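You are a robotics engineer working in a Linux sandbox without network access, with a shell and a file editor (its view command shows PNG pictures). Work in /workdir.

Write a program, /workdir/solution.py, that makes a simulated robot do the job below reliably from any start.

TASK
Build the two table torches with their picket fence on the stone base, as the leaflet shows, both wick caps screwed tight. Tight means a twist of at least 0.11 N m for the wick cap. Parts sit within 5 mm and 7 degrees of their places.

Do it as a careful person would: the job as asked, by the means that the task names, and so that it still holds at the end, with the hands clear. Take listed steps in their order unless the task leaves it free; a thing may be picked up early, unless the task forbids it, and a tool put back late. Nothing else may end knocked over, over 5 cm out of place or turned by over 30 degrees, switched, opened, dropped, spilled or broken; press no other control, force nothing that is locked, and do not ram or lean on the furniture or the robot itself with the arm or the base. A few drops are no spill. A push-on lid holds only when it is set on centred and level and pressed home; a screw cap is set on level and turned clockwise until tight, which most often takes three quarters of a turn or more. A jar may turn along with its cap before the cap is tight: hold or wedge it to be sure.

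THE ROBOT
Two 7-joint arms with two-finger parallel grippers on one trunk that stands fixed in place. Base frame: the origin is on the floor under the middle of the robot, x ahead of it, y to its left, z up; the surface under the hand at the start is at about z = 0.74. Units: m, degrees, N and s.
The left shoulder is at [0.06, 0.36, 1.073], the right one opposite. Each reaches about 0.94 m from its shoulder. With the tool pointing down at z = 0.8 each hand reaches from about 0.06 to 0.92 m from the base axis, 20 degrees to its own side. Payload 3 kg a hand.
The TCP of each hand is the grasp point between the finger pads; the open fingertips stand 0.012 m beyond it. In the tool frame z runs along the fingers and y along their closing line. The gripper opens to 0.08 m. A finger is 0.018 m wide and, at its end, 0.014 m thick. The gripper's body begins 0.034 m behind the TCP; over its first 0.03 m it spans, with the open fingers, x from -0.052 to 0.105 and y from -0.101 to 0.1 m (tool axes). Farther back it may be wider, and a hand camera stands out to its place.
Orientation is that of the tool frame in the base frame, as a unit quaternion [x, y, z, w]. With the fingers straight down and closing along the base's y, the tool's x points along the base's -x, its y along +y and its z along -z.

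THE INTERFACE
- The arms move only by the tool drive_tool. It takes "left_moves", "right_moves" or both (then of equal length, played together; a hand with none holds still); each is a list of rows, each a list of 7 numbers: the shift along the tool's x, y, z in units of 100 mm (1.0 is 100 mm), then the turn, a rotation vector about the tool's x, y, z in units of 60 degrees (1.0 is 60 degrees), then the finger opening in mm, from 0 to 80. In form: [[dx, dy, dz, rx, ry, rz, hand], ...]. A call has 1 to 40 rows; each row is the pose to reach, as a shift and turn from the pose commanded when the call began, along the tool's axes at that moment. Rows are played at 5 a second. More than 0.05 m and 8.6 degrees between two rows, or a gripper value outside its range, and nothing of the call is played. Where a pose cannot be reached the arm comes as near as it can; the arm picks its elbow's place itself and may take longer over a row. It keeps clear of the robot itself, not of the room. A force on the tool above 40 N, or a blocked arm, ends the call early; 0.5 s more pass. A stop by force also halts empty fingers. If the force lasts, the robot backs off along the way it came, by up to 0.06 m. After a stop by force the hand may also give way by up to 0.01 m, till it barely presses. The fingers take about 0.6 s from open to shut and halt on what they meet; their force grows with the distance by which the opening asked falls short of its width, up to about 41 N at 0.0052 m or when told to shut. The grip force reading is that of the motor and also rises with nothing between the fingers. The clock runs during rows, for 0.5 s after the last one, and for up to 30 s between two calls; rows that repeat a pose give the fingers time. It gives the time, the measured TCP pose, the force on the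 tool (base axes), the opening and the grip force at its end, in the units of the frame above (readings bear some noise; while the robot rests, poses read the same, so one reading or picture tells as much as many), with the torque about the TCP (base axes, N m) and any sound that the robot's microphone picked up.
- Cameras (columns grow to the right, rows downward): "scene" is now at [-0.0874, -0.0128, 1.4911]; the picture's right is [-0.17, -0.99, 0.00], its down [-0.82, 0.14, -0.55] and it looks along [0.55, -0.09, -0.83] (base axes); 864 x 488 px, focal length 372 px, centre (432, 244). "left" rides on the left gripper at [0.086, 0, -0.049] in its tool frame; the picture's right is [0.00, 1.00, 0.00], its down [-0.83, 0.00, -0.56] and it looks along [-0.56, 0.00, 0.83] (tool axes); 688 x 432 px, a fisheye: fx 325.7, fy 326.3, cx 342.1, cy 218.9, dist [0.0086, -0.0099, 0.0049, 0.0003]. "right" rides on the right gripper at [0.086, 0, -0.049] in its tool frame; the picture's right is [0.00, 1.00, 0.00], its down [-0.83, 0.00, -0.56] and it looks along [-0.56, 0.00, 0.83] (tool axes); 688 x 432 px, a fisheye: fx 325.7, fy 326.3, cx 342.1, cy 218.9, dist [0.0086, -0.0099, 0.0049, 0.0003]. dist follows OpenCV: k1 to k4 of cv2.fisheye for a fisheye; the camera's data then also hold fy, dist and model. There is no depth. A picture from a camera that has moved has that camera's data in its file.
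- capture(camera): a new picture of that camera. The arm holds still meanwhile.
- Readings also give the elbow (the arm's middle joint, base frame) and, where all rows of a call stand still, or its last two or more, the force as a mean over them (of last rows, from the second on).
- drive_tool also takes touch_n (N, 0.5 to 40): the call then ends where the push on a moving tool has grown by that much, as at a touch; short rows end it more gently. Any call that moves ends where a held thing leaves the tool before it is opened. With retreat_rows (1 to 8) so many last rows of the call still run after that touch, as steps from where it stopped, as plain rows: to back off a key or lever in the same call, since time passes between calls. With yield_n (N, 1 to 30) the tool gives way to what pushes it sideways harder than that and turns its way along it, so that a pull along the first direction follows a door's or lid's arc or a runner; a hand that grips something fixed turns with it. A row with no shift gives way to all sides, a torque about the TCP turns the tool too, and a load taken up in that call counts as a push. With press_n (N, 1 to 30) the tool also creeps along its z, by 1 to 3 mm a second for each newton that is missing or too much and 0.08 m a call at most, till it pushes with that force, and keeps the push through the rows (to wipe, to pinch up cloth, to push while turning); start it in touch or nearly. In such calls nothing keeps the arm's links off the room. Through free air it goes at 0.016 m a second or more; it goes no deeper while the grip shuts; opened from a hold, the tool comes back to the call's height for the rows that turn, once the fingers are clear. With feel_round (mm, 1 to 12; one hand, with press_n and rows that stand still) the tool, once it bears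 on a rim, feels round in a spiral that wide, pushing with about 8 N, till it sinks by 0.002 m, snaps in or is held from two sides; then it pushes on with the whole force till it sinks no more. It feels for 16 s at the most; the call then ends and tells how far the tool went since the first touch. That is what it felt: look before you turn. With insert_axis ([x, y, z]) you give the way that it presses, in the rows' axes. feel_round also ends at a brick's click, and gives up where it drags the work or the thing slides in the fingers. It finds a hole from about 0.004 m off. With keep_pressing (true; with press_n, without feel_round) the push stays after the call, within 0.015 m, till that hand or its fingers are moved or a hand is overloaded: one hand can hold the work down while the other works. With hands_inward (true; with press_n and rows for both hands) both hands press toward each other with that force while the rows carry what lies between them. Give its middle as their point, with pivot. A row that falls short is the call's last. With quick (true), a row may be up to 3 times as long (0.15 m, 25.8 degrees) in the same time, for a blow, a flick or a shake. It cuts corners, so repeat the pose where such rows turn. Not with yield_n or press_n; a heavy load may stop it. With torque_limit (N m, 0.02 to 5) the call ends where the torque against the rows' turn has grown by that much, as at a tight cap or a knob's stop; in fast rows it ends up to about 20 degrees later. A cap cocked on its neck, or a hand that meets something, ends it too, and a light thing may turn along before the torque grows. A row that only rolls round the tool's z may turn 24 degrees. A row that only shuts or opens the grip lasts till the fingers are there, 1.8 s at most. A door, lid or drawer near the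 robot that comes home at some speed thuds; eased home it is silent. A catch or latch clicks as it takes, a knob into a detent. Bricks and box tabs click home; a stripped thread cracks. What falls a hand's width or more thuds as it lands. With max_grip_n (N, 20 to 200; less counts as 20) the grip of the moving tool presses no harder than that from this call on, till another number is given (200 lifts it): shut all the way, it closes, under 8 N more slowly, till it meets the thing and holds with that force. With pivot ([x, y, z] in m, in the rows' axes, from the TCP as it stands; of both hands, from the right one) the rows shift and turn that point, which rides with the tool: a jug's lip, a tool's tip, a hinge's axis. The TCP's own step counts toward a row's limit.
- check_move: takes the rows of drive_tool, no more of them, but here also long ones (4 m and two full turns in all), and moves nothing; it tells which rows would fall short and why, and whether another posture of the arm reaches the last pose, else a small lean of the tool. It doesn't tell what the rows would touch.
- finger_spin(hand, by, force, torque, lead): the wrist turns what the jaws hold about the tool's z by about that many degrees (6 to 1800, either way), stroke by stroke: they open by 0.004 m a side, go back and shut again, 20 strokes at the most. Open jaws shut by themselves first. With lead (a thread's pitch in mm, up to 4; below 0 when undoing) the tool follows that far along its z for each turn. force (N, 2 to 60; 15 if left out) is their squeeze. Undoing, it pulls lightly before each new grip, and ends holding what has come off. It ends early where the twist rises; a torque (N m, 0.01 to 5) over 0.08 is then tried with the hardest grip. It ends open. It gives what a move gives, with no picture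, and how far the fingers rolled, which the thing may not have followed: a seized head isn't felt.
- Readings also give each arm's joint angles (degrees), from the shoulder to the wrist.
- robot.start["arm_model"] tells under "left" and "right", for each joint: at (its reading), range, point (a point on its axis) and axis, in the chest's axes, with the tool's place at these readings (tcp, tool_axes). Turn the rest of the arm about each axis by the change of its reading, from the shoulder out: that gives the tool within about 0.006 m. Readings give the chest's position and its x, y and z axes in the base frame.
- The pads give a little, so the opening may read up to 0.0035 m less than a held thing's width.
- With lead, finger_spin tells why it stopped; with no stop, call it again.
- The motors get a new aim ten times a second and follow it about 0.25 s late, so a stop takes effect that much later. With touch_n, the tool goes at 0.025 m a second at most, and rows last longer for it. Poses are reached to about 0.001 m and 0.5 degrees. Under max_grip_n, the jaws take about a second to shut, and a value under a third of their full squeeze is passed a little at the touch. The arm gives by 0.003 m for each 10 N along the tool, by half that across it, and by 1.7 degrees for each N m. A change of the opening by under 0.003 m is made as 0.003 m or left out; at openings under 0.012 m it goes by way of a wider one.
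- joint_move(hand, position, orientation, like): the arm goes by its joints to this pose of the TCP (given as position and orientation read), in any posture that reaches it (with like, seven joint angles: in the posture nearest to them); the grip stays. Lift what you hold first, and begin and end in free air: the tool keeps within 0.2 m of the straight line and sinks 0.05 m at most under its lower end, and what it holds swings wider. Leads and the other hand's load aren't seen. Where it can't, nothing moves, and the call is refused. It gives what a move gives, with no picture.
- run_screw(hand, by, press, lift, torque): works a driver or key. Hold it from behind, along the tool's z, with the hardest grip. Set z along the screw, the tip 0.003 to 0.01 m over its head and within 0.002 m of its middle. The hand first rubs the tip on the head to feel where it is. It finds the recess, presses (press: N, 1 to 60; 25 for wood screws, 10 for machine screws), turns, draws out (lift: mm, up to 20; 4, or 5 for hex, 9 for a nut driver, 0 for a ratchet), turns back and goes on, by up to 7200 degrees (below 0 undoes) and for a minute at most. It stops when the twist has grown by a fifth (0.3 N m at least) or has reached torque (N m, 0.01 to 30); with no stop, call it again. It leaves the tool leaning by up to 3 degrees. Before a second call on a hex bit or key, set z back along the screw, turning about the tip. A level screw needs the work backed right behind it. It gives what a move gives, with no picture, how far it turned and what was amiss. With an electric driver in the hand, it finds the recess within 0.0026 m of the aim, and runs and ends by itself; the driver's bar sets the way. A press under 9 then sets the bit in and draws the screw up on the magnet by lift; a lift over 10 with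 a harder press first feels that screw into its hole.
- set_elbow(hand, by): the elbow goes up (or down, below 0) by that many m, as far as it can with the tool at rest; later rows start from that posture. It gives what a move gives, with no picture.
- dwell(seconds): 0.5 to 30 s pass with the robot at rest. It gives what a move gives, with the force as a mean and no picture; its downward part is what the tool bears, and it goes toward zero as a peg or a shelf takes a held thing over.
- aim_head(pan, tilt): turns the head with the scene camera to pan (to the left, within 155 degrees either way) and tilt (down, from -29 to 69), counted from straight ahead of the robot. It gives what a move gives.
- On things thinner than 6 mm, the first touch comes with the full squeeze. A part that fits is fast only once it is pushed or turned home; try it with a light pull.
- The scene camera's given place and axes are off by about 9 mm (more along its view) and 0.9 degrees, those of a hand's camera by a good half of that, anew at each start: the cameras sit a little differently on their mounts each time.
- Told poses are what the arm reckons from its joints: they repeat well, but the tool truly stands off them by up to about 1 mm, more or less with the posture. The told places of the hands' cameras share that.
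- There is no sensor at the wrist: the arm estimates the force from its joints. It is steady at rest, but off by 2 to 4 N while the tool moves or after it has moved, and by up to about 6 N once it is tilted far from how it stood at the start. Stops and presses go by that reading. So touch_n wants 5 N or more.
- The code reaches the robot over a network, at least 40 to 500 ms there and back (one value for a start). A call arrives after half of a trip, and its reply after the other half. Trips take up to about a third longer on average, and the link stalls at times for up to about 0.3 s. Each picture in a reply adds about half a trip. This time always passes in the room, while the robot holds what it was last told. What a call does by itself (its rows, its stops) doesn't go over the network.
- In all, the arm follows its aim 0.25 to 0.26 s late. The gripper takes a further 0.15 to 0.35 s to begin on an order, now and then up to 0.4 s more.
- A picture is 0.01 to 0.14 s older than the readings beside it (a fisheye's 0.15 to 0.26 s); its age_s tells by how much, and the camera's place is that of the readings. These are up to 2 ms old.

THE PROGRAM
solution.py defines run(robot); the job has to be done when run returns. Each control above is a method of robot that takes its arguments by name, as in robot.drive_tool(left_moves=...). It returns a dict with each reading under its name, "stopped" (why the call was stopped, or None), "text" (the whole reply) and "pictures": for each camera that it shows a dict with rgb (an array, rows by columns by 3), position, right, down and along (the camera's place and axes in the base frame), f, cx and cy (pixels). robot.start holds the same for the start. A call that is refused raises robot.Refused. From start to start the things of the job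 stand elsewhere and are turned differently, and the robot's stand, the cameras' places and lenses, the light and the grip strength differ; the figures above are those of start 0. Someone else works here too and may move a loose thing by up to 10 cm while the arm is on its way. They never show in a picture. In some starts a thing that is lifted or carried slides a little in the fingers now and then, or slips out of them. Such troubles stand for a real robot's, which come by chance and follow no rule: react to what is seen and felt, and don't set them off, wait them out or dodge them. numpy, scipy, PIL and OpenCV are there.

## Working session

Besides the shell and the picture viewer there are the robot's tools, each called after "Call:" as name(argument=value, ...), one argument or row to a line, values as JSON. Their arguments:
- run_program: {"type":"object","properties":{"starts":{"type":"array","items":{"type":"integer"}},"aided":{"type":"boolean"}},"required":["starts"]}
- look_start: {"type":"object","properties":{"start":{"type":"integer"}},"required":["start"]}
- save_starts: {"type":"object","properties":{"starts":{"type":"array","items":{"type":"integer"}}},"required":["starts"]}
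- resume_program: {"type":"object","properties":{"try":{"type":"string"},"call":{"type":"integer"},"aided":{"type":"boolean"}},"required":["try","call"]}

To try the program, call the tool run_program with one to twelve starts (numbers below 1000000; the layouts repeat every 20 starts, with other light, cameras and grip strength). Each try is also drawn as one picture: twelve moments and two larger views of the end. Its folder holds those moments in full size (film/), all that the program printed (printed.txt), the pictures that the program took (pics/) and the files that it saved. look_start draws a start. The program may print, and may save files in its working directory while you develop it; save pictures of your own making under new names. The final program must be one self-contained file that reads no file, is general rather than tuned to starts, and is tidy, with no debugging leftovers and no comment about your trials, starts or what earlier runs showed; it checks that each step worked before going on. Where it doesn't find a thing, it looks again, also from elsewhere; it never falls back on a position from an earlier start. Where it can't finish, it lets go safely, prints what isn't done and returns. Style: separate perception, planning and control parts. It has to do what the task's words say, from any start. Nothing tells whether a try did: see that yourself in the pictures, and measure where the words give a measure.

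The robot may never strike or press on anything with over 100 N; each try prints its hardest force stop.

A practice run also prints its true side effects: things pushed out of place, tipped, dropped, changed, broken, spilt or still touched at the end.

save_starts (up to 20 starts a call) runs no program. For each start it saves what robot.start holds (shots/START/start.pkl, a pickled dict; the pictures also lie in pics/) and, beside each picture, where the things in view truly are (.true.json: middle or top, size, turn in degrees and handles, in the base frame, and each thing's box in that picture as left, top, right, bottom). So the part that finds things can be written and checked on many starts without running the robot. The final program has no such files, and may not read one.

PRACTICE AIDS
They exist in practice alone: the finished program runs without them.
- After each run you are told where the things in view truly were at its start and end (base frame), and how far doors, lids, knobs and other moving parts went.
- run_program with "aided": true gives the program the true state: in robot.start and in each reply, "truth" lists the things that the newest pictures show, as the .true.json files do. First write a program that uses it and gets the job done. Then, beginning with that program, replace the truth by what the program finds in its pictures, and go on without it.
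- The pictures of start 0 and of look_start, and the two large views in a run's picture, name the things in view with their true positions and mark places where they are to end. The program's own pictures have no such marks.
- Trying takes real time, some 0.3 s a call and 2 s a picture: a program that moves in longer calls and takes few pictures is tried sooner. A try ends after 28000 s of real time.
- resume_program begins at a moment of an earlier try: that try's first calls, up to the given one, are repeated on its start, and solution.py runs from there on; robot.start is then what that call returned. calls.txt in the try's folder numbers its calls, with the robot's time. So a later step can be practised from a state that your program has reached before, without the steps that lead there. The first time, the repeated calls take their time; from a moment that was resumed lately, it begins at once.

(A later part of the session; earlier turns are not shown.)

```bash
cd /workdir; cat src/65_*.py
```

```text
SIDES = {"left": 1, "right": -1}
TRAVEL_Z = 1.055
TIGHTEST_GAP, ARM_DOUBT = 0.003, 0.005
# The hand's pitches for a standing part, for a fallen one, and for one that is on the stone or upside down.
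PITCHES = (0, 12, -12, 24, -24)
MORE_PITCHES = (*PITCHES, -36, -45)
ALL_PITCHES = (*MORE_PITCHES, 36, 45, -57, -69, -81)
# A hand that lies nearly level comes no closer to the table with its TCP.
LEVEL_HAND_Z = TABLE + 0.029
AROUND = range(0, 360, 15)
MOST_TRIES, HOPELESS = 120, 20
# How high a part is carried to an open spot, and how far before the torches it passes once it is raised.
SKIM, FRONT = 0.045, 0.07
# How far a part is pushed where no hand gets round it, and how far the hand goes before it touches.
SHOVE, SHOVE_PLAY = 0.06, 0.012
SHUT, SHOVE_PITCHES = 0.001, (0, 24, -24, 48, -45)
# The holding hand takes the canister by its fingertips just over the basket, and slopes up a little,
# so that the fingers on the cap pass over its fingers and in front of its body.
HOLD_Z, HOLD_PITCH, HOLD_SHORT, HOLD_WAY = TABLE + 0.225, 94, 0.007, 0.065
SCREW_Z, STROKE = TABLE + 0.2495, 180
# Bearings at which a level hand can take a canister, each with a posture of the arm near it.
FROM_SIDE, FROM_FRONT = (20, 10, -10, 135, 100, 85, -150), (60, 42, -30, 95, -143, 43, -185)
HOLDS = ((90, FROM_SIDE), (75, FROM_SIDE), (12, FROM_FRONT), (4, FROM_FRONT))
# Where the left hand looks from: x and y from the stone, z, yaw and pitch. The right hand mirrors it.
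STATIONS = ((0, 0.35, 1.08, 0, -20), (-0.03, 0.35, 1.06, -70, 0), (-0.03, 0.10, 0.99, -80, 0),
            (-0.07, 0.04, 0.97, 0, 0), (-0.03, 0.04, 1.03, 55, 0))
MORE_STATIONS = ((-0.03, 0.30, 1.06, 35, 0), (-0.06, 0.20, 1.06, 0, 10), (0, 0.20, 1.08, -110, 0),
                 (0, 0.12, 1.08, 0, -20))


def park_stance(hand, stone):
    return Stance(np.array([min(stone[0] + 0.02, 0.55), stone[1] + 0.35 * SIDES[hand], 1.08]))


def survey_stances(hand, middle, stations, lowest):
    side = SIDES[hand]
    return [Stance(np.array([np.clip(middle[0] + x, 0.42, 0.66), middle[1] + side * y, max(z, lowest)]),
                   side * yaw, pitch) for x, y, z, yaw, pitch in stations]


def gap_cost(gap):
    return np.inf if gap < TIGHTEST_GAP else 4 * max(0.0, 1 - gap / 0.025) ** 2


def facing(hand, place, yaw, pitch):
    """A stance, with its yaw counted within the turn that the hand's wrist can make."""
    middle = -55 * SIDES[hand]
    return Stance(place, middle + wrapped(yaw - middle), pitch)


@dataclass(eq=False)
class Grasp:
    """A hand round a thing. Its yaw differs from the thing's heading by side, and by skew till the fingers shut."""
    hand: str
    thing: Thing
    stance: Stance
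    opening: float
    side: float
    skew: float
    tightness: float
    approach: "Way" = None


@dataclass
class Way:
    """A way through the air, with the joints at its end."""
    cost: float
    joints: np.ndarray = None
    stances: list = None


@dataclass
class Transfer:
    """How a hand takes a thing to where it is the goal."""
    grasp: Grasp
    goal: Thing
    release: Stance
    carry: list
    cost: float


@dataclass
class Screwing:
    """How one hand holds a canister, lying level, while the other turns its cap from above."""
    holder: str
    postures: list
    high: Stance
    ready: Stance
    hold: Stance
    turner: str
    grip: Stance


class Planner:
    """Chooses hands, grips and ways, by playing them through on the arms' kinematics."""

    def __init__(self, arms, world):
        self.world = world
        self.kinematics = {hand: arm.kinematics for hand, arm in arms.items()}
        self.park = {hand: arm.park for hand, arm in arms.items()}
        self.parked = {hand: arm.parked for hand, arm in arms.items()}

    def obstacles(self, hand, things):
        other = opposite(hand)
        gripper = [np.r_[self.park[other].place + (0, y, 0.07), 0.05] for y in (-0.06, 0, 0.06)]
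        balls = [self.world.room, self.kinematics[other].body(self.parked[other])[1], gripper]
        return Obstacles(np.concatenate(balls + [thing.balls() for thing in things]), self.world.sides)

    def play(self, hand, joints, stances, obstacles, boxes):
        """The cost of going through the stances, and the joints at their end."""
        postures = self.kinematics[hand].follow(joints, route(stances))
        return (np.inf, None) if postures is None else (self.cost(hand, postures, obstacles, boxes), postures[-1])

    def cost(self, hand, postures, obstacles, boxes):
        kinematics, gap = self.kinematics[hand], np.inf
        for joints in postures:
            tool, balls = kinematics.body(joints)
            gap = min(gap, obstacles.from_arm(balls) - ARM_DOUBT, obstacles.from_hand(tool, boxes))
        return gap_cost(gap) + max(0.0, 1 - kinematics.room(np.array(postures))[:, 6].min() / JOINT_MARGIN)

    def fly(self, hand, joints, start, ends, obstacles, boxes):
        """The better way from a stance to those in ends: straight, or round by the robot's side."""
        nearest = min(start.place[0], ends[0].place[0], self.world.stone.place[0] - 0.05)
        detour = [replace(stance, place=np.r_[nearest, stance.place[1:]]) for stance in (start, ends[0])]
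        best = Way(np.inf)
        for extra, via in ((0.0, []), (0.2, detour)):
            if best.cost > extra:
                cost, reached = self.play(hand, joints, [start, *via, *ends], obstacles, boxes)
                best = min(best, Way(cost + extra, reached, [*via, ends[0]]), key=lambda way: way.cost)
        return best

    def tightness(self, hand, stance, obstacles, boxes):
        """The cost of having the hand in a stance."""
        if not self.kinematics[hand].reaches(stance.at(TRAVEL_Z).frame):
            return np.inf
        return gap_cost(min(obstacles.from_hand(stance.raised(rise).frame, boxes) for rise in (0, 0.02)))

    def grasps(self, thing, others, count=None):
        """The ways for a hand to be round the thing, at so many of its grips. A fallen one may be taken askew."""
        found, itself = [], Obstacles(thing.balls(), self.world.sides)
        high = self.world.on_stone(thing) or lean_of(thing.frame) > UPSIDE_DOWN
        pitches = ALL_PITCHES if high else MORE_PITCHES if thing.fallen else PITCHES
        offsets = AROUND if thing.kind.round else (90, 270)
        for hand in SIDES:
            obstacles = self.obstacles(hand, others)
            for place, offset, pitch in product(thing.grips()[:count], offsets, pitches):
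                stance = facing(hand, place, thing.heading + offset, pitch)
                opening = round(thing.span(stance.frame) + 0.014, 3) if thing.fallen else thing.kind.opening
                tightness = self.tightness(hand, stance, obstacles, hand_boxes(opening)) if opening <= 0.08 else np.inf
                if tightness < np.inf and itself.from_hand(stance.frame, hand_boxes()) > TIGHTEST_GAP:
                    side = 180 * (90 < offset <= 270) if thing.fallen else offset
                    found.append(Grasp(hand, thing, stance, opening, side, abs(wrapped(offset - side)), tightness))
        return sorted(found, key=lambda grasp: grasp.tightness)

    def approach(self, grasp, obstacles):
        if grasp.approach is None:
            hand, stance, hover = grasp.hand, grasp.stance, grasp.stance.hover()
            dip = [hover.at(TRAVEL_Z), hover, stance.raised(0.015), stance, *stance.way_out(TRAVEL_Z)]
            boxes = hand_boxes(grasp.opening)
            grasp.approach = self.fly(hand, self.parked[hand], self.park[hand], dip, obstacles, boxes)
        return grasp.approach

    def pairs(self, grasps, goal, obstacles):
        """Each grasp with each release that suits it, and with the least cost and the awkwardness of the pair.

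        The hand pitches on the way by as much as a fallen thing is to be tipped up.
        """
        @cache
        def releases(hand, place, yaws, pitch):
            stances = [facing(hand, np.array(place), yaw, pitch) for yaw in yaws]
            return [(self.tightness(hand, stance, obstacles[hand], hand_boxes()), stance) for stance in stances]

        for grasp in grasps:
            hand, thing, first = grasp.hand, grasp.thing, grasp.stance
            tip = thing.fallen * round(lean_of(thing.frame) - lean_of(goal.frame), 1)
            if tip and grasp.skew > 15:
                continue
            x, y, z = apply(goal.frame @ np.linalg.inv(thing.frame), first.place)
            yaws = AROUND if thing.kind.round and (tip or not thing.fallen) else (goal.heading + grasp.side,)
            for tightness, last in releases(hand, (x, y, max(z, LEVEL_HAND_Z * (abs(tip) > 45))), yaws,
                                            first.pitch + (tip if grasp.side else -tip)):
                awkward = ((abs(first.pitch) + abs(last.pitch) - abs(tip) + grasp.skew) / 40
                           + (abs(first.yaw) + abs(last.yaw) + abs(last.yaw - first.yaw) / 2) / 400
                           + length(thing.place - self.park[hand].place))
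                yield grasp.tightness + tightness + awkward, awkward, grasp, last

    def transfer(self, grasps, goal, others):
        """The best way to take a thing to the goal by one of the grasps and past the other things, or None."""
        best, bound, tries = None, np.inf, Counter()
        obstacles = {hand: self.obstacles(hand, others) for hand in SIDES}
        for least, cost, grasp, release in sorted(self.pairs(grasps, goal, obstacles), key=lambda pair: pair[0]):
            if least >= bound - 0.1 or tries.total() >= MOST_TRIES:
                break
            hand = grasp.hand
            if tries[release] > 1 or (cost := cost + self.approach(grasp, obstacles[hand]).cost) >= bound:
                continue
            tries[release] += 1
            carry = self.fly(hand, grasp.approach.joints, grasp.approach.stances[-1], self.dip(release),
                             obstacles[hand], hand_boxes())
            if (cost := cost + carry.cost) >= bound:
                continue
            retreat = self.fly(hand, carry.joints, carry.stances[-1], [self.park[hand]],
                               obstacles[hand], hand_boxes(grasp.opening))
            if (cost := cost + retreat.cost) < bound:
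                best, bound = Transfer(grasp, goal, release, carry.stances, cost), cost
        return best

    def clearings(self, thing, others):
        """The spots near a part that lie more in the open and farther from the table's edge, the best one first."""
        spots = np.r_[[thing.middle[:2]], self.world.table[::23]]
        ways = length(spots - spots[0])
        gaps, inland = self.world.leeway(spots, others)
        merit = np.minimum(gaps, 0.1) + np.minimum(inland, 0.2) - ways / 4
        better = (merit > merit[0] + 0.015) & (ways < 0.18) & (spots[:, 0] < self.world.middle[0] + 0.01)
        return spots[better][np.argsort(-merit[better])]

    def careful_carry(self, plan, joints, others):
        """The plan's carry at the least height at which the hand and its load pass freely.

        What goes to a seat is not raised by the table's edge, and keeps on the near side of the torches.
        """
        def through(way):
            """The joints at the end of a way that begins over the part, or None if it is not free."""
            lift = start.way_out(way[0].place[2])
            postures = self.kinematics[hand].follow(joints, route([start, *lift, *way[1:]]))
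            if postures and self.cost(hand, postures[-len(route(way)) - 1:], obstacles, boxes) < 0.3:
                return postures[-1]
            return None

        hand, thing, start, end = plan.grasp.hand, plan.grasp.thing, plan.grasp.stance, plan.carry[-1]
        obstacles, corners = self.obstacles(hand, others), thing.shape.corners
        load = thing.gripped(start.frame) @ placed((corners.max(axis=0) + corners.min(axis=0)) / 2)
        boxes = [*hand_boxes(thing.kind.width), (load, np.ptp(corners, axis=0) / 2)]
        low, lows, highs = start.hover().at(start.place[2] + SKIM), [[]], [plan.carry]
        if self.world.on_stone(plan.goal):
            skims = ([low, low.shifted(np.r_[spot - thing.middle[:2], 0])] for spot in self.clearings(thing, others))
            lows[:0] = islice((skim for skim in skims if through(skim) is not None), 1)
            if BASKET in dict(self.world.built.keys()):
                highs.insert(0, [end.shifted((-FRONT, 0, 0)), end])
        heights = [*np.arange(max(start.place[2], plan.release.place[2]) + 0.025, TRAVEL_Z, 0.015), TRAVEL_Z]
        for skim, high, height in product(lows, highs, heights):
            way = [*skim, *(stance.at(height) for stance in ([low, *skim][-1], *high))]
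            if (reached := through(way)) is not None:
                descent = [way[-1], *self.dip(plan.release)[1:]]
                if self.play(hand, reached, descent, obstacles, hand_boxes())[0] < plan.cost:
                    return way
        return plan.carry

    def to_seat(self, thing, y, others):
        """The best way for a part straight to its seat, or None."""
        if thing.fallen and thing.kind.most_tip:
            return None
        grasps = [grasp for grasp in self.grasps(thing, others, 1) if not (grasp.stance.steep and thing.kind.most_tip)]
        return self.transfer(grasps, Thing(thing.kind, self.world.seat(thing.kind, y)), others)

    def foresee(self, thing, y, others):
        """The cost of a part's way to its seat once the earlier parts are built in."""
        earlier = SEATS[:SEATS.index((thing.kind, y))]
        loose = [other for other in others if other.kind not in dict(earlier)]
        plan = self.to_seat(thing, y, loose + [Thing(kind, self.world.seat(kind, at)) for kind, at in earlier])
        return plan.cost if plan else HOPELESS

    def will_fit(self, thing, y, others):
        return self.foresee(thing, y, others) < (5 if thing.fallen else 3.5)

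    def choose(self, things, y):
        """The best way for one of two like parts to a seat, with an eye to the way left for the other; or None."""
        def both(plan):
            later = [(other, at) for other, at in product(things, TORCHES.values())
                     if other is not plan.grasp.thing and at < y]
            return plan.cost + sum(self.foresee(other, at, self.world.others(other)) for other, at in later)

        plans = [self.to_seat(thing, y, self.world.others(thing)) for thing in things]
        return min(filter(None, plans), key=both, default=None)

    def way_home(self, hand, joints, start):
        """How a hand gets from a stance to its park: the stances to fly by, or else the postures to swing through."""
        obstacles, boxes = self.obstacles(hand, self.world.others()), hand_boxes(0.08)
        way = self.fly(hand, joints, start, [self.park[hand]], obstacles, boxes)
        swing = np.linspace(joints, self.parked[hand], 25)
        if way.cost > 0.5 and way.cost > 0.5 + self.cost(hand, swing, obstacles, boxes):
            return [], swing[8::8]
        return (way.stances or [])[:-1], []

    def spots(self, thing, others):
        """Free spots on the table: the best on the thing's side of the stone, then those on the other."""
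        table = self.world.table[::23]
        table = table[np.abs(table - self.world.middle)[:, 1] < 0.42]
        gaps, inland = self.world.leeway(table, others)
        merit = np.minimum(gaps, 0.12) + 0.3 * np.minimum(self.world.apart(table, [self.world.stone]), 0.14)
        merit += 0.3 * np.minimum(inland, 0.15) - 0.1 * length(table - thing.place[:2])
        same_side = (table[:, 1] > self.world.middle[1]) == (thing.place[1] > self.world.middle[1])
        for own in [True] * 7 + [False] * 4:
            spot = table[np.where(same_side == own, merit, -np.inf).argmax()]
            merit[length(table - spot) < 0.06] = -np.inf
            yield spot

    def is_free(self, thing, others):
        balls = thing.balls()
        room = self.world.room[self.world.room[:, 2] < TABLE + 0.1]
        return min(self.world.apart(balls, others).min(), cdist(balls[::5, :2], room[:, :2]).min(initial=1)) > 0.02

    def stand(self, thing, grasps, spot, turn, others):
        """The ways to stand the thing at a spot; a cane stands on either end."""
        lean = lean_of(thing.frame)
        if thing.fallen and not thing.kind.most_tip:
            return []
        tips = (lean, lean - 180) if thing.kind is CANE and lean > 60 else (min(lean, thing.kind.most_tip),)
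        return list(filter(None, (self.transfer(grasps, thing.set_on(spot, turn, tip), others) for tip in tips)))

    def ready(self, thing, y, others):
        """A way to stand a part on a spot from which it can be taken to its seat, or None.

        Failing that, a fallen part is laid on such a spot, turned so that the next grip can set it upright.
        """
        grasps, good, plans = self.grasps(thing, others), [], []
        obstacles = {hand: self.obstacles(hand, others) for hand in SIDES}
        if not any(self.approach(grasp, obstacles[grasp.hand]).cost < np.inf for grasp in grasps):
            return None
        for spot, turn in product(self.spots(thing, others), [0] if thing.kind.round else range(0, 360, 90)):
            there = thing.set_on(spot, turn).upright()
            if len(plans) < 3 and self.is_free(there, others) and self.will_fit(there, y, others):
                good.append(spot)
                plans += self.stand(thing, grasps, spot, turn, others)
        if plans:
            return min(plans, key=lambda plan: plan.cost)
        for spot, turn in product(good if thing.fallen else (), range(0, 360, 45)):
            there = thing.set_on(spot, turn)
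            if self.is_free(there, others) and (plan := self.transfer(grasps, there, others)):
                if self.will_fit(there, y, others) or self.stand(there, self.grasps(there, others), spot, 0, others):
                    return plan
        return None

    def shifts(self, thing, others):
        """The shifts that bring a part into more open space and meet nothing on the way, the best one first."""
        balls = np.concatenate([self.world.room, *(other.balls() for other in others)])
        low, table = KDTree(balls[balls[:, 2] < TABLE + 0.08, :2]), KDTree(self.world.table)
        everything, outline = KDTree(balls[:, :2]), thing.balls()[:, :2]

        def gap(points, shift):
            return points.query(outline + shift[:2])[0].min()

        def merit(shift):
            return min(gap(everything, shift), 0.08) - table.query((thing.middle + shift)[:2])[0] - 0.5 * shift[0]

        shifts = [apply(placed((0, 0, 0), thing.heading + turn), (SHOVE, 0, 0)) for turn in range(0, 360, 45)]
        least = min(gap(low, np.zeros(3)), 0.01) - 0.002
        free = [shift for shift in shifts if all(gap(low, share * shift) > least for share in (0.25, 0.5, 0.75, 1))]
        return sorted((shift for shift in free if merit(shift) > merit(np.zeros(3))), key=merit, reverse=True)

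    def behind(self, thing, shift):
        """The grasps in which shut fingers stand just behind a part that they are to push by this shift."""
        itself = Obstacles(thing.balls(), self.world.sides)
        middle = np.r_[thing.middle[:2], max(TABLE + LOWEST_GRIP, thing.fallen * itself.tops[0] - LOWEST_GRIP)]
        places = middle - np.outer(np.arange(0.03, 0.12, 0.01), shift / length(shift))
        for hand, yaw, pitch in product(SIDES, AROUND[::2], SHOVE_PITCHES):
            for stance in (facing(hand, place, yaw, pitch) for place in places):
                if itself.from_hand(stance.frame, hand_boxes(SHUT)) > 0.004:
                    yield Grasp(hand, thing, stance, SHUT, 0, 0, abs(pitch) / 40 + abs(stance.yaw) / 400)
                    break

    def shove(self, thing, others):
        """A way to push a part that is loose on the table into more open space: a grasp and its shift; or None."""
        if self.world.on_stone(thing) or thing.kind is CANE and not thing.fallen:
            return None
        boxes = hand_boxes(SHUT)
        around = {hand: self.obstacles(hand, others) for hand in SIDES}
        with_it = {hand: self.obstacles(hand, [*others, thing]) for hand in SIDES}
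        for shift in self.shifts(thing, others):
            shift = shift * (1 + SHOVE_PLAY / SHOVE)
            ways = {grasp: [grasp.stance, grasp.stance.shifted(shift)] for grasp in self.behind(thing, shift)}
            for grasp, way in ways.items():
                grasp.tightness += sum(self.tightness(grasp.hand, stance, around[grasp.hand], boxes) for stance in way)
            for grasp in sorted(ways, key=lambda grasp: grasp.tightness):
                if grasp.tightness < np.inf and self.approach(grasp, with_it[grasp.hand]).cost < np.inf:
                    way = [grasp.approach.stances[-1], grasp.stance.hover(), *ways[grasp]]
                    if self.play(grasp.hand, grasp.approach.joints, way, around[grasp.hand], boxes)[0] < np.inf:
                        return grasp, shift
        return None

    @staticmethod
    def dip(stance):
        above = stance.at(TRAVEL_Z)
        return [above, stance.raised(0.03), stance, above]

    def screwing(self, place, others):
        """The best way to hold the canister at this place and turn its cap, or None."""
        best, least, body = None, np.inf, hand_boxes()
        for holder, (bearing, like) in product(SIDES, HOLDS):
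            turner, yaw = opposite(holder), -SIDES[holder] * bearing
            kinematics, obstacles = self.kinematics[holder], self.obstacles(holder, others)
            ahead = placed((0, 0, 0), yaw)[:3, 0]
            hold, ready = (Stance(np.r_[place[:2], HOLD_Z] - short * ahead, yaw, HOLD_PITCH)
                           for short in (HOLD_SHORT, HOLD_SHORT + HOLD_WAY))
            high = ready.raised(0.16)
            postures = kinematics.follow(np.array(like, float), glide(kinematics.forward(like)[0], high.frame))
            if postures is None:
                continue
            swing = np.linspace(self.parked[holder], postures[-1], 25)
            grip = Stance(np.r_[place[:2], SCREW_Z], -SIDES[turner] * 30)
            stroke = replace(grip, yaw=grip.yaw - SIDES[turner] * STROKE)
            cost = (abs(bearing - 90) / 30 + self.cost(holder, swing, obstacles, body)
                    + self.play(holder, swing[-1], [high, ready, hold], obstacles, body)[0]
                    + self.play(turner, self.parked[turner], [self.park[turner], grip.raised(0.045), grip, stroke],
                                self.obstacles(turner, others), body)[0])
            if cost < least:
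                best, least = Screwing(holder, list(swing[::8]), high, ready, hold, turner, grip), cost
        return best


def opposite(hand):
    return "left" if hand == "right" else "right"
```

```bash
cd /workdir; cat src/70_*.py
```

```text
# ======================================================================== control

TOUCH = 6
FULL_GRIP = 200
# The fingers press with their whole force when they are asked for this much less than a thing's width.
SQUEEZE = 0.007
PARKED_LIKE = np.array([-25.0, -15, 25, 135, 5, 60, 0])


class Arm:
    """Moves one arm, and takes pictures with its camera."""

    def __init__(self, robot, hand):
        self.robot, self.hand, self.reading = robot, hand, robot.start
        self.kinematics = Kinematics(robot.start, hand)
        self.opening, self.mount = self.width, None
        self.park, self.parked, self.sides = None, None, (-np.inf, np.inf)

    @property
    def frame(self):
        frame = placed(self.reading[f"{self.hand}_position"])
        frame[:3, :3] = Rotation.from_quat(self.reading[f"{self.hand}_orientation"]).as_matrix()
        return frame

    @property
    def joints(self):
        return np.array(self.reading[f"{self.hand}_joint angles"])

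    @property
    def width(self):
        return self.reading[f"{self.hand}_width"]

    @property
    def stance(self):
        joints = self.joints
        stance = Stance.of(self.frame, SIDES[self.hand] * (joints[6] - joints[0] - joints[2]))
        return facing(self.hand, stance.place, stance.yaw, stance.pitch) if abs(stance.pitch) > 70 else stance

    def call(self, control, **arguments):
        """Gives an order to the robot; tells why it was stopped, or None."""
        try:
            self.reading = getattr(self.robot, control)(**arguments)
        except self.robot.Refused as refusal:
            raise Trouble(f"the robot refused {control}: {refusal}") from refusal
        if "left the tool" in (self.reading["stopped"] or ""):
            self.opening += 0.02
        return self.reading["stopped"]

    def row(self, frame):
        step = np.linalg.inv(self.frame) @ frame
        turn = Rotation.from_matrix(step[:3, :3]).as_rotvec(degrees=True)
        return [*(10 * step[:3, 3]).tolist(), *(turn / 60).tolist(), min(80.0, 1000 * self.opening)]

    def free_rows(self, frames):
        """How many of the frames can be run now. An elbow that would swing out to a wall is raised first."""
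        if self.kinematics.steps_within(self.joints, frames, self.sides) < min(3, len(frames)):
            self.call("set_elbow", hand=self.hand, by=0.15)
        return max(3, self.kinematics.steps_within(self.joints, frames, self.sides))

    def drive(self, frames, **options):
        """Takes the tool through the frames and lets it settle; tells why it was stopped, or None."""
        frames = [*frames, frames[-1], frames[-1]]
        while frames:
            frames[:1], rows = glide(self.frame, frames[0]), []
            most = self.free_rows(frames[:40])
            while frames and len(rows) < most and (not rows or length(rows[-1][3:6]) < 2.5):
                last = frames.pop(0)
                rows.append(self.row(last))
            stopped = self.call("drive_tool", **{f"{self.hand}_moves": rows}, **options)
            if stopped:
                return stopped
            if len(glide(self.frame, last, 0.008, 4)) > 1:
                raise Trouble(f"the {self.hand} arm fell short")
        return None

    def move(self, frames, **options):
        stopped = self.drive(frames, **options)
        if stopped:
            raise Trouble(stopped)

    def fly(self, *stances):
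        self.move(route([self.stance, *stances], self.frame))

    def slide(self, frame, step=0.015):
        self.move(glide(self.frame, frame, step, 4))

    def lift(self, rise, step=0.015):
        self.slide(placed(rise * UP) @ self.frame, step)

    def feel(self, *legs):
        """Goes gently along legs, each a frame and a step; tells whether it ended at a touch.

        The force is read from the joints, so only a touch that comes twice at one place counts.
        """
        frames, touched = [self.frame], None
        for frame, step in legs:
            frames += glide(frames[-1], frame, step, 1)
        while len(frames) > 1 and (stopped := self.drive(frames[1:], touch_n=TOUCH)):
            if "as much as was asked" not in stopped:
                raise Trouble(stopped)
            here = self.frame[:3, 3]
            if touched is not None and length(here - touched) < 0.004:
                return True
            touched, frames = here, frames[length(np.array(frames)[:, :3, 3] - here).argmin():]
        return False

    def set_fingers(self, opening, force=FULL_GRIP):
        self.opening = opening
        self.move([self.frame], max_grip_n=force)

    @property
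    def loaded(self):
        return self.width - self.opening > 0.0018

    def grasp(self, kind, square=True):
        """Shuts the fingers on a part of this kind; its width is known if they take it square."""
        self.set_fingers(max(0.0, kind.width - SQUEEZE) * square)
        if not self.loaded or square and abs(self.width - kind.width) > 0.005:
            raise Trouble(f"the fingers did not close on the {kind.name}")

    def swing(self, postures):
        """Goes through the postures by the joints."""
        for joints in postures:
            frame = self.kinematics.forward(joints)[0]
            stopped = self.call("joint_move", hand=self.hand, position=frame[:3, 3].tolist(), like=joints.tolist(),
                                orientation=Rotation.from_matrix(frame[:3, :3]).as_quat().tolist())
            if stopped:
                raise Trouble(stopped)

    def set_park(self, stance):
        self.park = stance
        way = glide(self.kinematics.forward(PARKED_LIKE)[0], stance.frame)
        self.parked = self.kinematics.follow(PARKED_LIKE, way)[-1]

    def go_park(self, *via):
        """Goes out of the way, into a posture that keeps the elbow off the wall."""
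        self.fly(*via, self.park)
        if np.abs(self.joints - self.parked).max() > 7:
            self.swing([self.parked])

    def look(self):
        picture = self.robot.capture(camera=self.hand)["pictures"][self.hand]
        view = View(picture, self.frame, [(fingers_shape(round(self.width, 3)), self.frame)])
        if self.mount is not None:
            view.correct(self.mount)
        return view

    def screw(self):
        """Turns a cap down by a stroke; tells whether the twist rose as at a tight cap."""
        self.call("finger_spin", hand=self.hand, by=STROKE, force=20, torque=0.15, lead=2.5)
        self.opening = self.width
        return "twist at the wrist rose" in self.reading["text"]


def look_ahead(robot, head=None):
    """A view of the scene camera, with the head first turned to a pan and tilt if they are given."""
    if head:
        robot.aim_head(pan=head[0], tilt=head[1])
    return View(robot.capture(camera="scene")["pictures"]["scene"])
```

```bash
cd /workdir; cat src/80_*.py
```

```text
# ======================================================================== the job

ATTEMPTS, MOST_MOVES = 8, 4
LIFT_STEP, CARRY_STEP = 0.015, 0.03
HOLD_OPENING, TURN_OPENING, MOST_STROKES = 0.058, 0.043, 10
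# A last short turn with a grip so light that the fingers slide on the cap before its thread is strained.
SNUG_GRIP, SNUG_TURN = 20, 18
# At this height the fingertips pass over a cap that is screwed down, and meet one that is not.
GAUGE_Z = TABLE + CAP_TIGHT + 0.0305
# How far a finished torch may lean, as measured at its cap.
MOST_OFF = 0.003
# Where a part is aimed, from the place that the pictures give, when it keeps catching on the rim.
AIMS = ((0, 0), (0, 0), (0.0015, 0), (-0.0015, 0), (0, 0.0015), (0, -0.0015))


@dataclass
class Load:
    """A thing in a hand: its frame from the tool, the stance in which it was picked, and the plan for it."""
    arm: Arm
    thing: Thing
    grip: np.ndarray
    origin: Stance
    plan: Transfer

    @property
    def foot(self):
        """The height of its lowest point over the table."""
        return Thing(self.thing.kind, self.arm.frame @ self.grip).lowest

    def measure(self, views):
        """Corrects the grip by the views; tells whether they show the thing in the fingers."""
        fit = locate(self.thing.shape, self.grip, views, HELD, in_hand=True)
        if fit.support >= LEAST_SUPPORT:
            self.grip = fit.frame
        return fit.support >= LEAST_SUPPORT

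    def tool(self, frame, height):
        """The tool's frame that has the thing upright over a frame, with its foot at a height over the table."""
        yaw = yaw_of(self.arm.frame @ self.grip if self.thing.kind.round else frame)
        return placed([*frame[:2, 3], TABLE + height], yaw) @ np.linalg.inv(self.grip)


class Job:
    def __init__(self, robot):
        self.robot, self.world = robot, World()
        self.arms = {hand: Arm(robot, hand) for hand in SIDES}
        self.scenes = [View(robot.start["pictures"]["scene"])]
        self.planner, self.load, self.seat = None, None, None

    def steps(self):
        """The leaflet's steps in their order, each a name and an action."""
        steps = []
        for kind, seats in PARTS.items():
            for torch, y in seats.items():
                steps.append((f"fit the {torch} {kind.name}", partial(self.fit, kind, y)))
                if kind is CAP:
                    steps.append((f"tighten the {torch} cap", partial(self.tighten, y)))
        return steps

    def work(self):
        """Does the steps, each again after trouble, and gives the names of those that are not done."""
        steps, failures, surveyed = self.steps(), 0, False
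        while steps and failures < ATTEMPTS:
            try:
                if not surveyed:
                    self.clear_hands()
                    self.survey()
                    self.make_room()
                    surveyed = True
                steps[0][1]()
                steps, failures = steps[1:], 0
            except Trouble as trouble:
                print(f"Trying to {steps[0][0]}: {trouble}.")
                failures, surveyed = failures + 1, False
        with suppress(Trouble):
            self.clear_hands()
        return [name for name, _ in steps]

    # ---------------------------------------------------------------- looking round

    def get_ready(self):
        """Finds the stone with the head's camera and parks the hands on both sides of it."""
        world = self.world
        for head in ((0, 55), (20, 50), (-20, 50), (0, 40), None):
            if world.spot_stone(self.scenes[-1:]):
                break
            if head is None:
                raise Trouble("the stone is not to be seen")
            self.scenes.append(look_ahead(self.robot, head))
        world.measure(world.stone, self.scenes[-1:], SPOTTED_STONE)
        world.middle = world.stone.place[:2].copy()
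        for hand, arm in self.arms.items():
            arm.set_park(park_stance(hand, world.middle))
        self.planner = Planner(self.arms, world)
        for arm in self.arms.values():
            arm.go_park()
        self.scenes.append(look_ahead(self.robot))

    def tour(self, arm, stations):
        views = []
        for stance in survey_stances(arm.hand, self.world.middle, stations, TRAVEL_Z if self.world.built else 0):
            arm.fly(stance)
            views.append(arm.look())
        arm.go_park()
        return views

    def survey(self):
        """Looks over the whole table with both hands, and from more sides if a part is not found."""
        world = self.world
        if self.planner is None:
            self.get_ready()
        world.loose = []
        tours = {arm: self.tour(arm, STATIONS) for arm in self.arms.values()}
        views = sum(tours.values(), [])
        for arm in tours:
            if arm.mount is None and world.spot_stone(views):
                arm.mount = world.calibrate(tours[arm])
        if not world.find_stone(views):
            raise Trouble("the stone is not to be seen")
        world.find_parts(views)
        if any(map(world.missing, PARTS)):
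            more = [view for arm in tours for view in self.tour(arm, MORE_STATIONS)]
            views += more
            world.find_parts(views)
            if self.seat and self.seat not in world.built:
                world.find_seated(views, *self.seat)
        world.map_room(views, self.scenes)
        for arm in tours:
            arm.sides = world.sides

    def make_room(self):
        """Moves the parts that are on the stone, that have fallen, or that the torches would put out of reach."""
        world = self.world
        for thing in list(world.loose):
            y = world.due(thing)
            near = world.apart(thing.middle[None], [world.stone])[0] < 0.12 and thing.kind not in (CANE, FENCE)
            if self.seat and thing.kind is self.seat[0] and world.on_stone(thing):
                if y == self.seat[1] and world.sits(thing, y):
                    world.loose.remove(thing)
                    world.built[self.seat] = thing
            elif world.on_stone(thing):
                self.make_ready(thing, y)
            elif (thing.fallen or near) and not self.planner.will_fit(thing, y, world.others(thing)):
                self.make_ready(thing, y)

    # ---------------------------------------------------------------- moving parts

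    def fit(self, kind, y):
        """Takes a part of this kind and puts it on its seat at y along the stone."""
        if (kind, y) in self.world.built:
            return
        self.seat = kind, y
        plan = self.way_to_seat(kind, y)
        self.pick(plan)
        self.insert(y)
        load = self.let_go()
        self.check_seat(load, y)
        self.world.built[kind, y] = load.thing
        self.withdraw(load.arm)

    def way_to_seat(self, kind, y):
        """The best way for a part of this kind to its seat, if need be after moving it or its neighbours."""
        world = self.world
        for _ in range(MOST_MOVES):
            things = [thing for thing in world.loose if thing.kind is kind]
            if not things:
                raise Trouble(f"no {kind.name} is to be seen")
            things = list(filter(world.on_stone, things)) or things
            if plan := self.planner.choose(things, y):
                return plan
            gaps = {other: world.apart(other.middle[None], things)[0] for other in world.loose}
            near = [other for other in sorted(gaps, key=gaps.get) if other.kind is not kind and gaps[other] < 0.11]
            if not (any(self.make_ready(thing, y) for thing in things)
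                    or any(self.make_ready(other, world.due(other)) for other in near)
                    or any(self.shove(thing) for thing in things)):
                break
        raise Trouble(f"there is no clear way for the {kind.name}")

    def make_ready(self, thing, y):
        """Moves a part to a spot that is better for taking it to its seat; tells whether there was a way."""
        plan = self.planner.ready(thing, y, self.world.others(thing))
        if plan is None:
            return False
        self.pick(plan)
        self.set_down(plan.release)
        thing.frame = (plan.goal if 60 < lean_of(plan.goal.frame) < UPSIDE_DOWN else plan.goal.upright()).frame
        self.world.loose.append(thing)
        self.withdraw(self.arms[plan.grasp.hand])
        return True

    def shove(self, thing):
        """Pushes a part out of a tight place with shut fingers; tells whether there was a way."""
        plan = self.planner.shove(thing, self.world.others(thing))
        if plan is None:
            return False
        grasp, shift = plan
        arm, start = self.arms[grasp.hand], self.reach(grasp, steps=(0.005,))
        arm.feel((start.shifted(shift).frame, 0.003))
        arm.feel((start.frame, 0.005), (start.hover().frame, 0.005))
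        arm.set_fingers(thing.kind.opening)
        self.withdraw(arm)
        self.survey()
        return True

    def reach(self, grasp, steps):
        """Brings a hand to a thing, with a new look at it before each leg; gives the stance that the hand has then."""
        arm, thing, stance = self.arms[grasp.hand], grasp.thing, grasp.stance
        arm.opening = grasp.opening
        arm.fly(*grasp.approach.stances, stance.hover())
        for step in steps:
            before, short = Thing(thing.kind, thing.frame), arm.frame[:3, 3] - stance.place
            if not self.world.measure(thing, [arm.look()], STANDING):
                raise Trouble(f"the {thing.kind.name} is no longer where it was")
            stance = replace(stance, place=apply(thing.frame @ np.linalg.inv(before.frame), stance.place),
                             yaw=stance.yaw + wrapped(thing.heading - before.heading))
            if arm.feel((placed(short) @ stance.frame, step), (stance.frame, step)):
                raise Trouble(f"the hand met something on its way to the {thing.kind.name}")
        return stance

    def pick(self, plan):
        """Takes the thing and carries it to over its goal."""
        arm, thing, world = self.arms[plan.grasp.hand], plan.grasp.thing, self.world
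        stance = self.reach(plan.grasp, steps=(0.005, 0.002))
        world.loose.remove(thing)
        plan.carry = self.planner.careful_carry(plan, arm.joints, world.others())
        self.take(arm, thing, stance, plan, plan.carry[0].place[2])
        arm.move(route([arm.stance, *plan.carry], arm.frame, CARRY_STEP))
        if not arm.loaded:
            raise Trouble(f"the {thing.kind.name} has slipped out of the fingers")

    def take(self, arm, thing, origin, plan, height):
        """Shuts the fingers on the thing between them and lifts it to a height."""
        arm.grasp(thing.kind, square=not thing.fallen)
        self.load = Load(arm, thing, thing.gripped(arm.frame), origin, plan)
        arm.move(route([arm.stance, *arm.stance.way_out(height)], arm.frame, LIFT_STEP))

    def sight(self, y):
        """Looks at the held part and its seat from two places; gives the frame where it goes in."""
        world, load = self.world, self.load
        arm, kind, steep = load.arm, load.thing.kind, load.plan.release.steep
        for _ in range(2):
            above = load.tool(world.mouth(kind, y), kind.entry + (0.06 if steep else 0.025))
            views = []
            for frame in (self.sidestep(arm, above, 0.04 if kind.round else 0.07), above):
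                arm.slide(frame, 0.025)
                views.append(arm.look())
            if not arm.loaded or not load.measure(views):
                raise Trouble(f"the {kind.name} is not seen in the fingers")
            for view in views:
                view.hiders.append((kind.shape, view.tool @ load.grip))
            before = world.stone.place.copy()
            if not (steep or world.find_stone(views)):
                raise Trouble("the stone is no longer where it was")
            if length(world.stone.place - before) < 0.01:
                break
            arm.fly(arm.stance.at(TRAVEL_Z))
        if not all(world.measure(bearer, views, BUILT) for bearer in world.bearers(kind, y)):
            raise Trouble(f"the seat for the {kind.name} is not seen clearly")
        return world.mouth(kind, y)

    def insert(self, y):
        """Lowers the held part until it rests on its seat."""
        load = self.load
        arm, kind = load.arm, load.thing.kind
        for aim in AIMS:
            mouth = placed([*aim, 0]) @ self.sight(y)
            arm.slide(load.tool(mouth, kind.entry + 0.006))
            inside, near = max(kind.entry - 0.006, kind.seat), min(kind.entry - 0.006, kind.seat + 0.006)
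            arm.feel((load.tool(mouth, inside), 0.0015), (load.tool(mouth, max(near, kind.seat)), 0.005),
                     (load.tool(mouth, kind.seat - 0.004), 0.0015))
            if load.foot < kind.seat + 0.006:
                return
            arm.lift(kind.entry + 0.025 - load.foot, 0.006)
        raise Trouble(f"the {kind.name} does not go onto its seat")

    def let_go(self):
        """Opens the fingers and lifts them off the thing."""
        load, self.load = self.load, None
        load.thing.frame = load.arm.frame @ load.grip
        load.arm.set_fingers(load.plan.grasp.opening)
        load.arm.lift(0.045, 0.008)
        return load

    def check_seat(self, load, y):
        """Looks whether a part sits in its place, and takes it off again if it sits badly."""
        arm, thing, seat = load.arm, load.thing, self.world.seat(load.thing.kind, y)
        above, views = arm.frame, []
        for frame in (None, self.sidestep(arm, placed(0.02 * UP) @ above, 0.04)):
            if frame is not None:
                arm.slide(frame, 0.025)
            views.append(arm.look())
            thing.frame = placed([*(above @ load.grip)[:2, 3], seat[2, 3]], yaw_of(thing.frame))
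            seen = self.world.measure(thing, views, PLACED)
            if seen and self.world.sits(thing, y):
                return
        if not seen:
            raise Trouble(f"the {thing.kind.name} is not seen on its seat")
        grasp = replace(arm.stance, place=apply(thing.frame, thing.kind.grip))
        arm.slide(grasp.raised(0.045).frame)
        arm.feel((grasp.frame, 0.003))
        self.take(arm, thing, load.origin, load.plan, load.plan.carry[-1].place[2])
        raise Trouble(f"the {thing.kind.name} sat badly")

    @staticmethod
    def sidestep(arm, frame, by):
        """A frame beside the given one for a second view: toward the shoulder, and back if the camera is on top."""
        toward = np.sign(frame[:3, 1] @ (arm.kinematics.points[0] - frame[:3, 3]))
        return frame @ placed((0, by * toward, -0.09 * (frame[2, 0] > 0.5)))

    def withdraw(self, arm):
        """Takes a hand straight up, and then to its park."""
        arm.fly(arm.stance.at(max(TRAVEL_Z, arm.frame[2, 3])))
        via, postures = self.planner.way_home(arm.hand, arm.joints, arm.stance) if self.world.sides else ((), ())
        arm.swing(postures)
        arm.go_park(*via)

    def set_down(self, stance):
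        """Lowers the held thing until it touches, to where the hand has this stance at most, and lets go."""
        self.load.arm.feel((stance.raised(0.012).frame, 0.005), (stance.raised(-0.002).frame, 0.0015))
        self.let_go()

    def clear_hands(self):
        """Puts back what is held, and parks the hands."""
        load = self.load
        if load and load.arm.loaded:
            arm, way = load.arm, load.plan.carry
            height = max(way[-1].place[2], arm.frame[2, 3])
            back = [stance.at(height) for stance in (arm.stance, *way[-2::-1])]
            with suppress(Trouble):
                arm.fly(*back, *load.origin.way_out(height)[::-1])
            self.set_down(arm.stance.at(load.origin.place[2]))
        self.load = None
        for arm in self.arms.values():
            if arm.park and length(arm.frame[:3, 3] - arm.park.place) > 0.01:
                arm.set_fingers(arm.width + 0.02 if arm.loaded else arm.opening)
                self.withdraw(arm)

    # ---------------------------------------------------------------- screwing

    def tighten(self, y):
        """Holds a canister with one hand and screws its cap tight with the other, and leaves the torch upright."""
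        world = self.world
        cap, seat = world.built[CAP, y], world.seat(CAP, y)[:3, 3]
        plan = self.planner.screwing(seat, world.others())
        if plan is None:
            raise Trouble("there is no clear way to hold the canister")
        holder, turner = self.arms[plan.holder], self.arms[plan.turner]
        holder.set_fingers(HOLD_OPENING)
        holder.swing(plan.postures[1:])
        try:
            for again in range(MOST_MOVES):
                self.hold(holder, plan, cap.place)
                cap.frame = placed([*seat[:2], cap.place[2]])
                if not again:
                    self.turn(turner, cap, plan.grip)
                self.unhand(holder, plan)
                if not world.measure(cap, [turner.look()], BUILT):
                    raise Trouble("the cap is not seen clearly")
                if length((cap.place - seat)[:2]) < MOST_OFF:
                    return
            raise Trouble("the torch does not stay upright")
        finally:
            turner.go_park(turner.stance.at(max(TRAVEL_Z, turner.frame[2, 3])))
            self.unhand(holder, plan)
            holder.slide(plan.high.frame, 0.03)
            holder.swing(plan.postures[-2::-1])

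    @staticmethod
    def hold(arm, plan, axis):
        """Takes the canister, whose axis is at the given point, and holds its torch upright."""
        lean = placed([*(axis - plan.grip.place)[:2], 0])
        arm.slide(lean @ plan.ready.frame, 0.03)
        if arm.feel((lean @ plan.hold.frame, 0.005)):
            raise Trouble("the hand met something on its way to the canister")
        arm.grasp(CANISTER)
        arm.slide(plan.hold.frame, 0.002)

    @staticmethod
    def unhand(arm, plan):
        arm.set_fingers(HOLD_OPENING)
        arm.slide(plan.ready.frame, 0.01)

    def turn(self, arm, cap, grip):
        """Screws the cap down till it is tight, and feels whether it has come all the way down."""
        arm.opening = TURN_OPENING
        arm.fly(grip.raised(0.05))
        if not self.world.measure(cap, [arm.look()], PLACED):
            raise Trouble("the cap is not seen clearly")
        grip = replace(grip, place=np.r_[cap.place[:2], SCREW_Z])
        if arm.feel((grip.raised(0.045).frame, 0.005), (grip.frame, 0.005)):
            raise Trouble("the hand met something on its way to the cap")
        for _ in range(MOST_STROKES):
            tight = arm.screw()
            arm.opening = TURN_OPENING
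            arm.fly(replace(grip, place=np.r_[arm.frame[:2, 3], SCREW_Z]))
            if tight:
                break
        else:
            raise Trouble("the cap does not get tight")
        arm.set_fingers(0, force=SNUG_GRIP)
        if abs(arm.width - CAP.width) > 0.003:
            raise Trouble("the fingers did not close on the cap")
        arm.move(glide(arm.frame, arm.frame @ placed((0, 0, 0), SNUG_TURN), turn=3))
        arm.set_fingers(TURN_OPENING)
        arm.slide(arm.stance.at(GAUGE_Z).frame, 0.004)
        arm.set_fingers(CAP.width - 0.008)
        down = arm.width < CAP.width - 0.005
        arm.set_fingers(TURN_OPENING)
        if not down:
            raise Trouble("the cap is not screwed down")
        cap.frame = placed([*arm.frame[:2, 3], TABLE + CAP_TIGHT])
        arm.lift(0.04)


def run(robot):
    undone = Job(robot).work()
    print("Not done: " + ", ".join(undone) + "." if undone else "Both torches are built and their caps are tight.")
```

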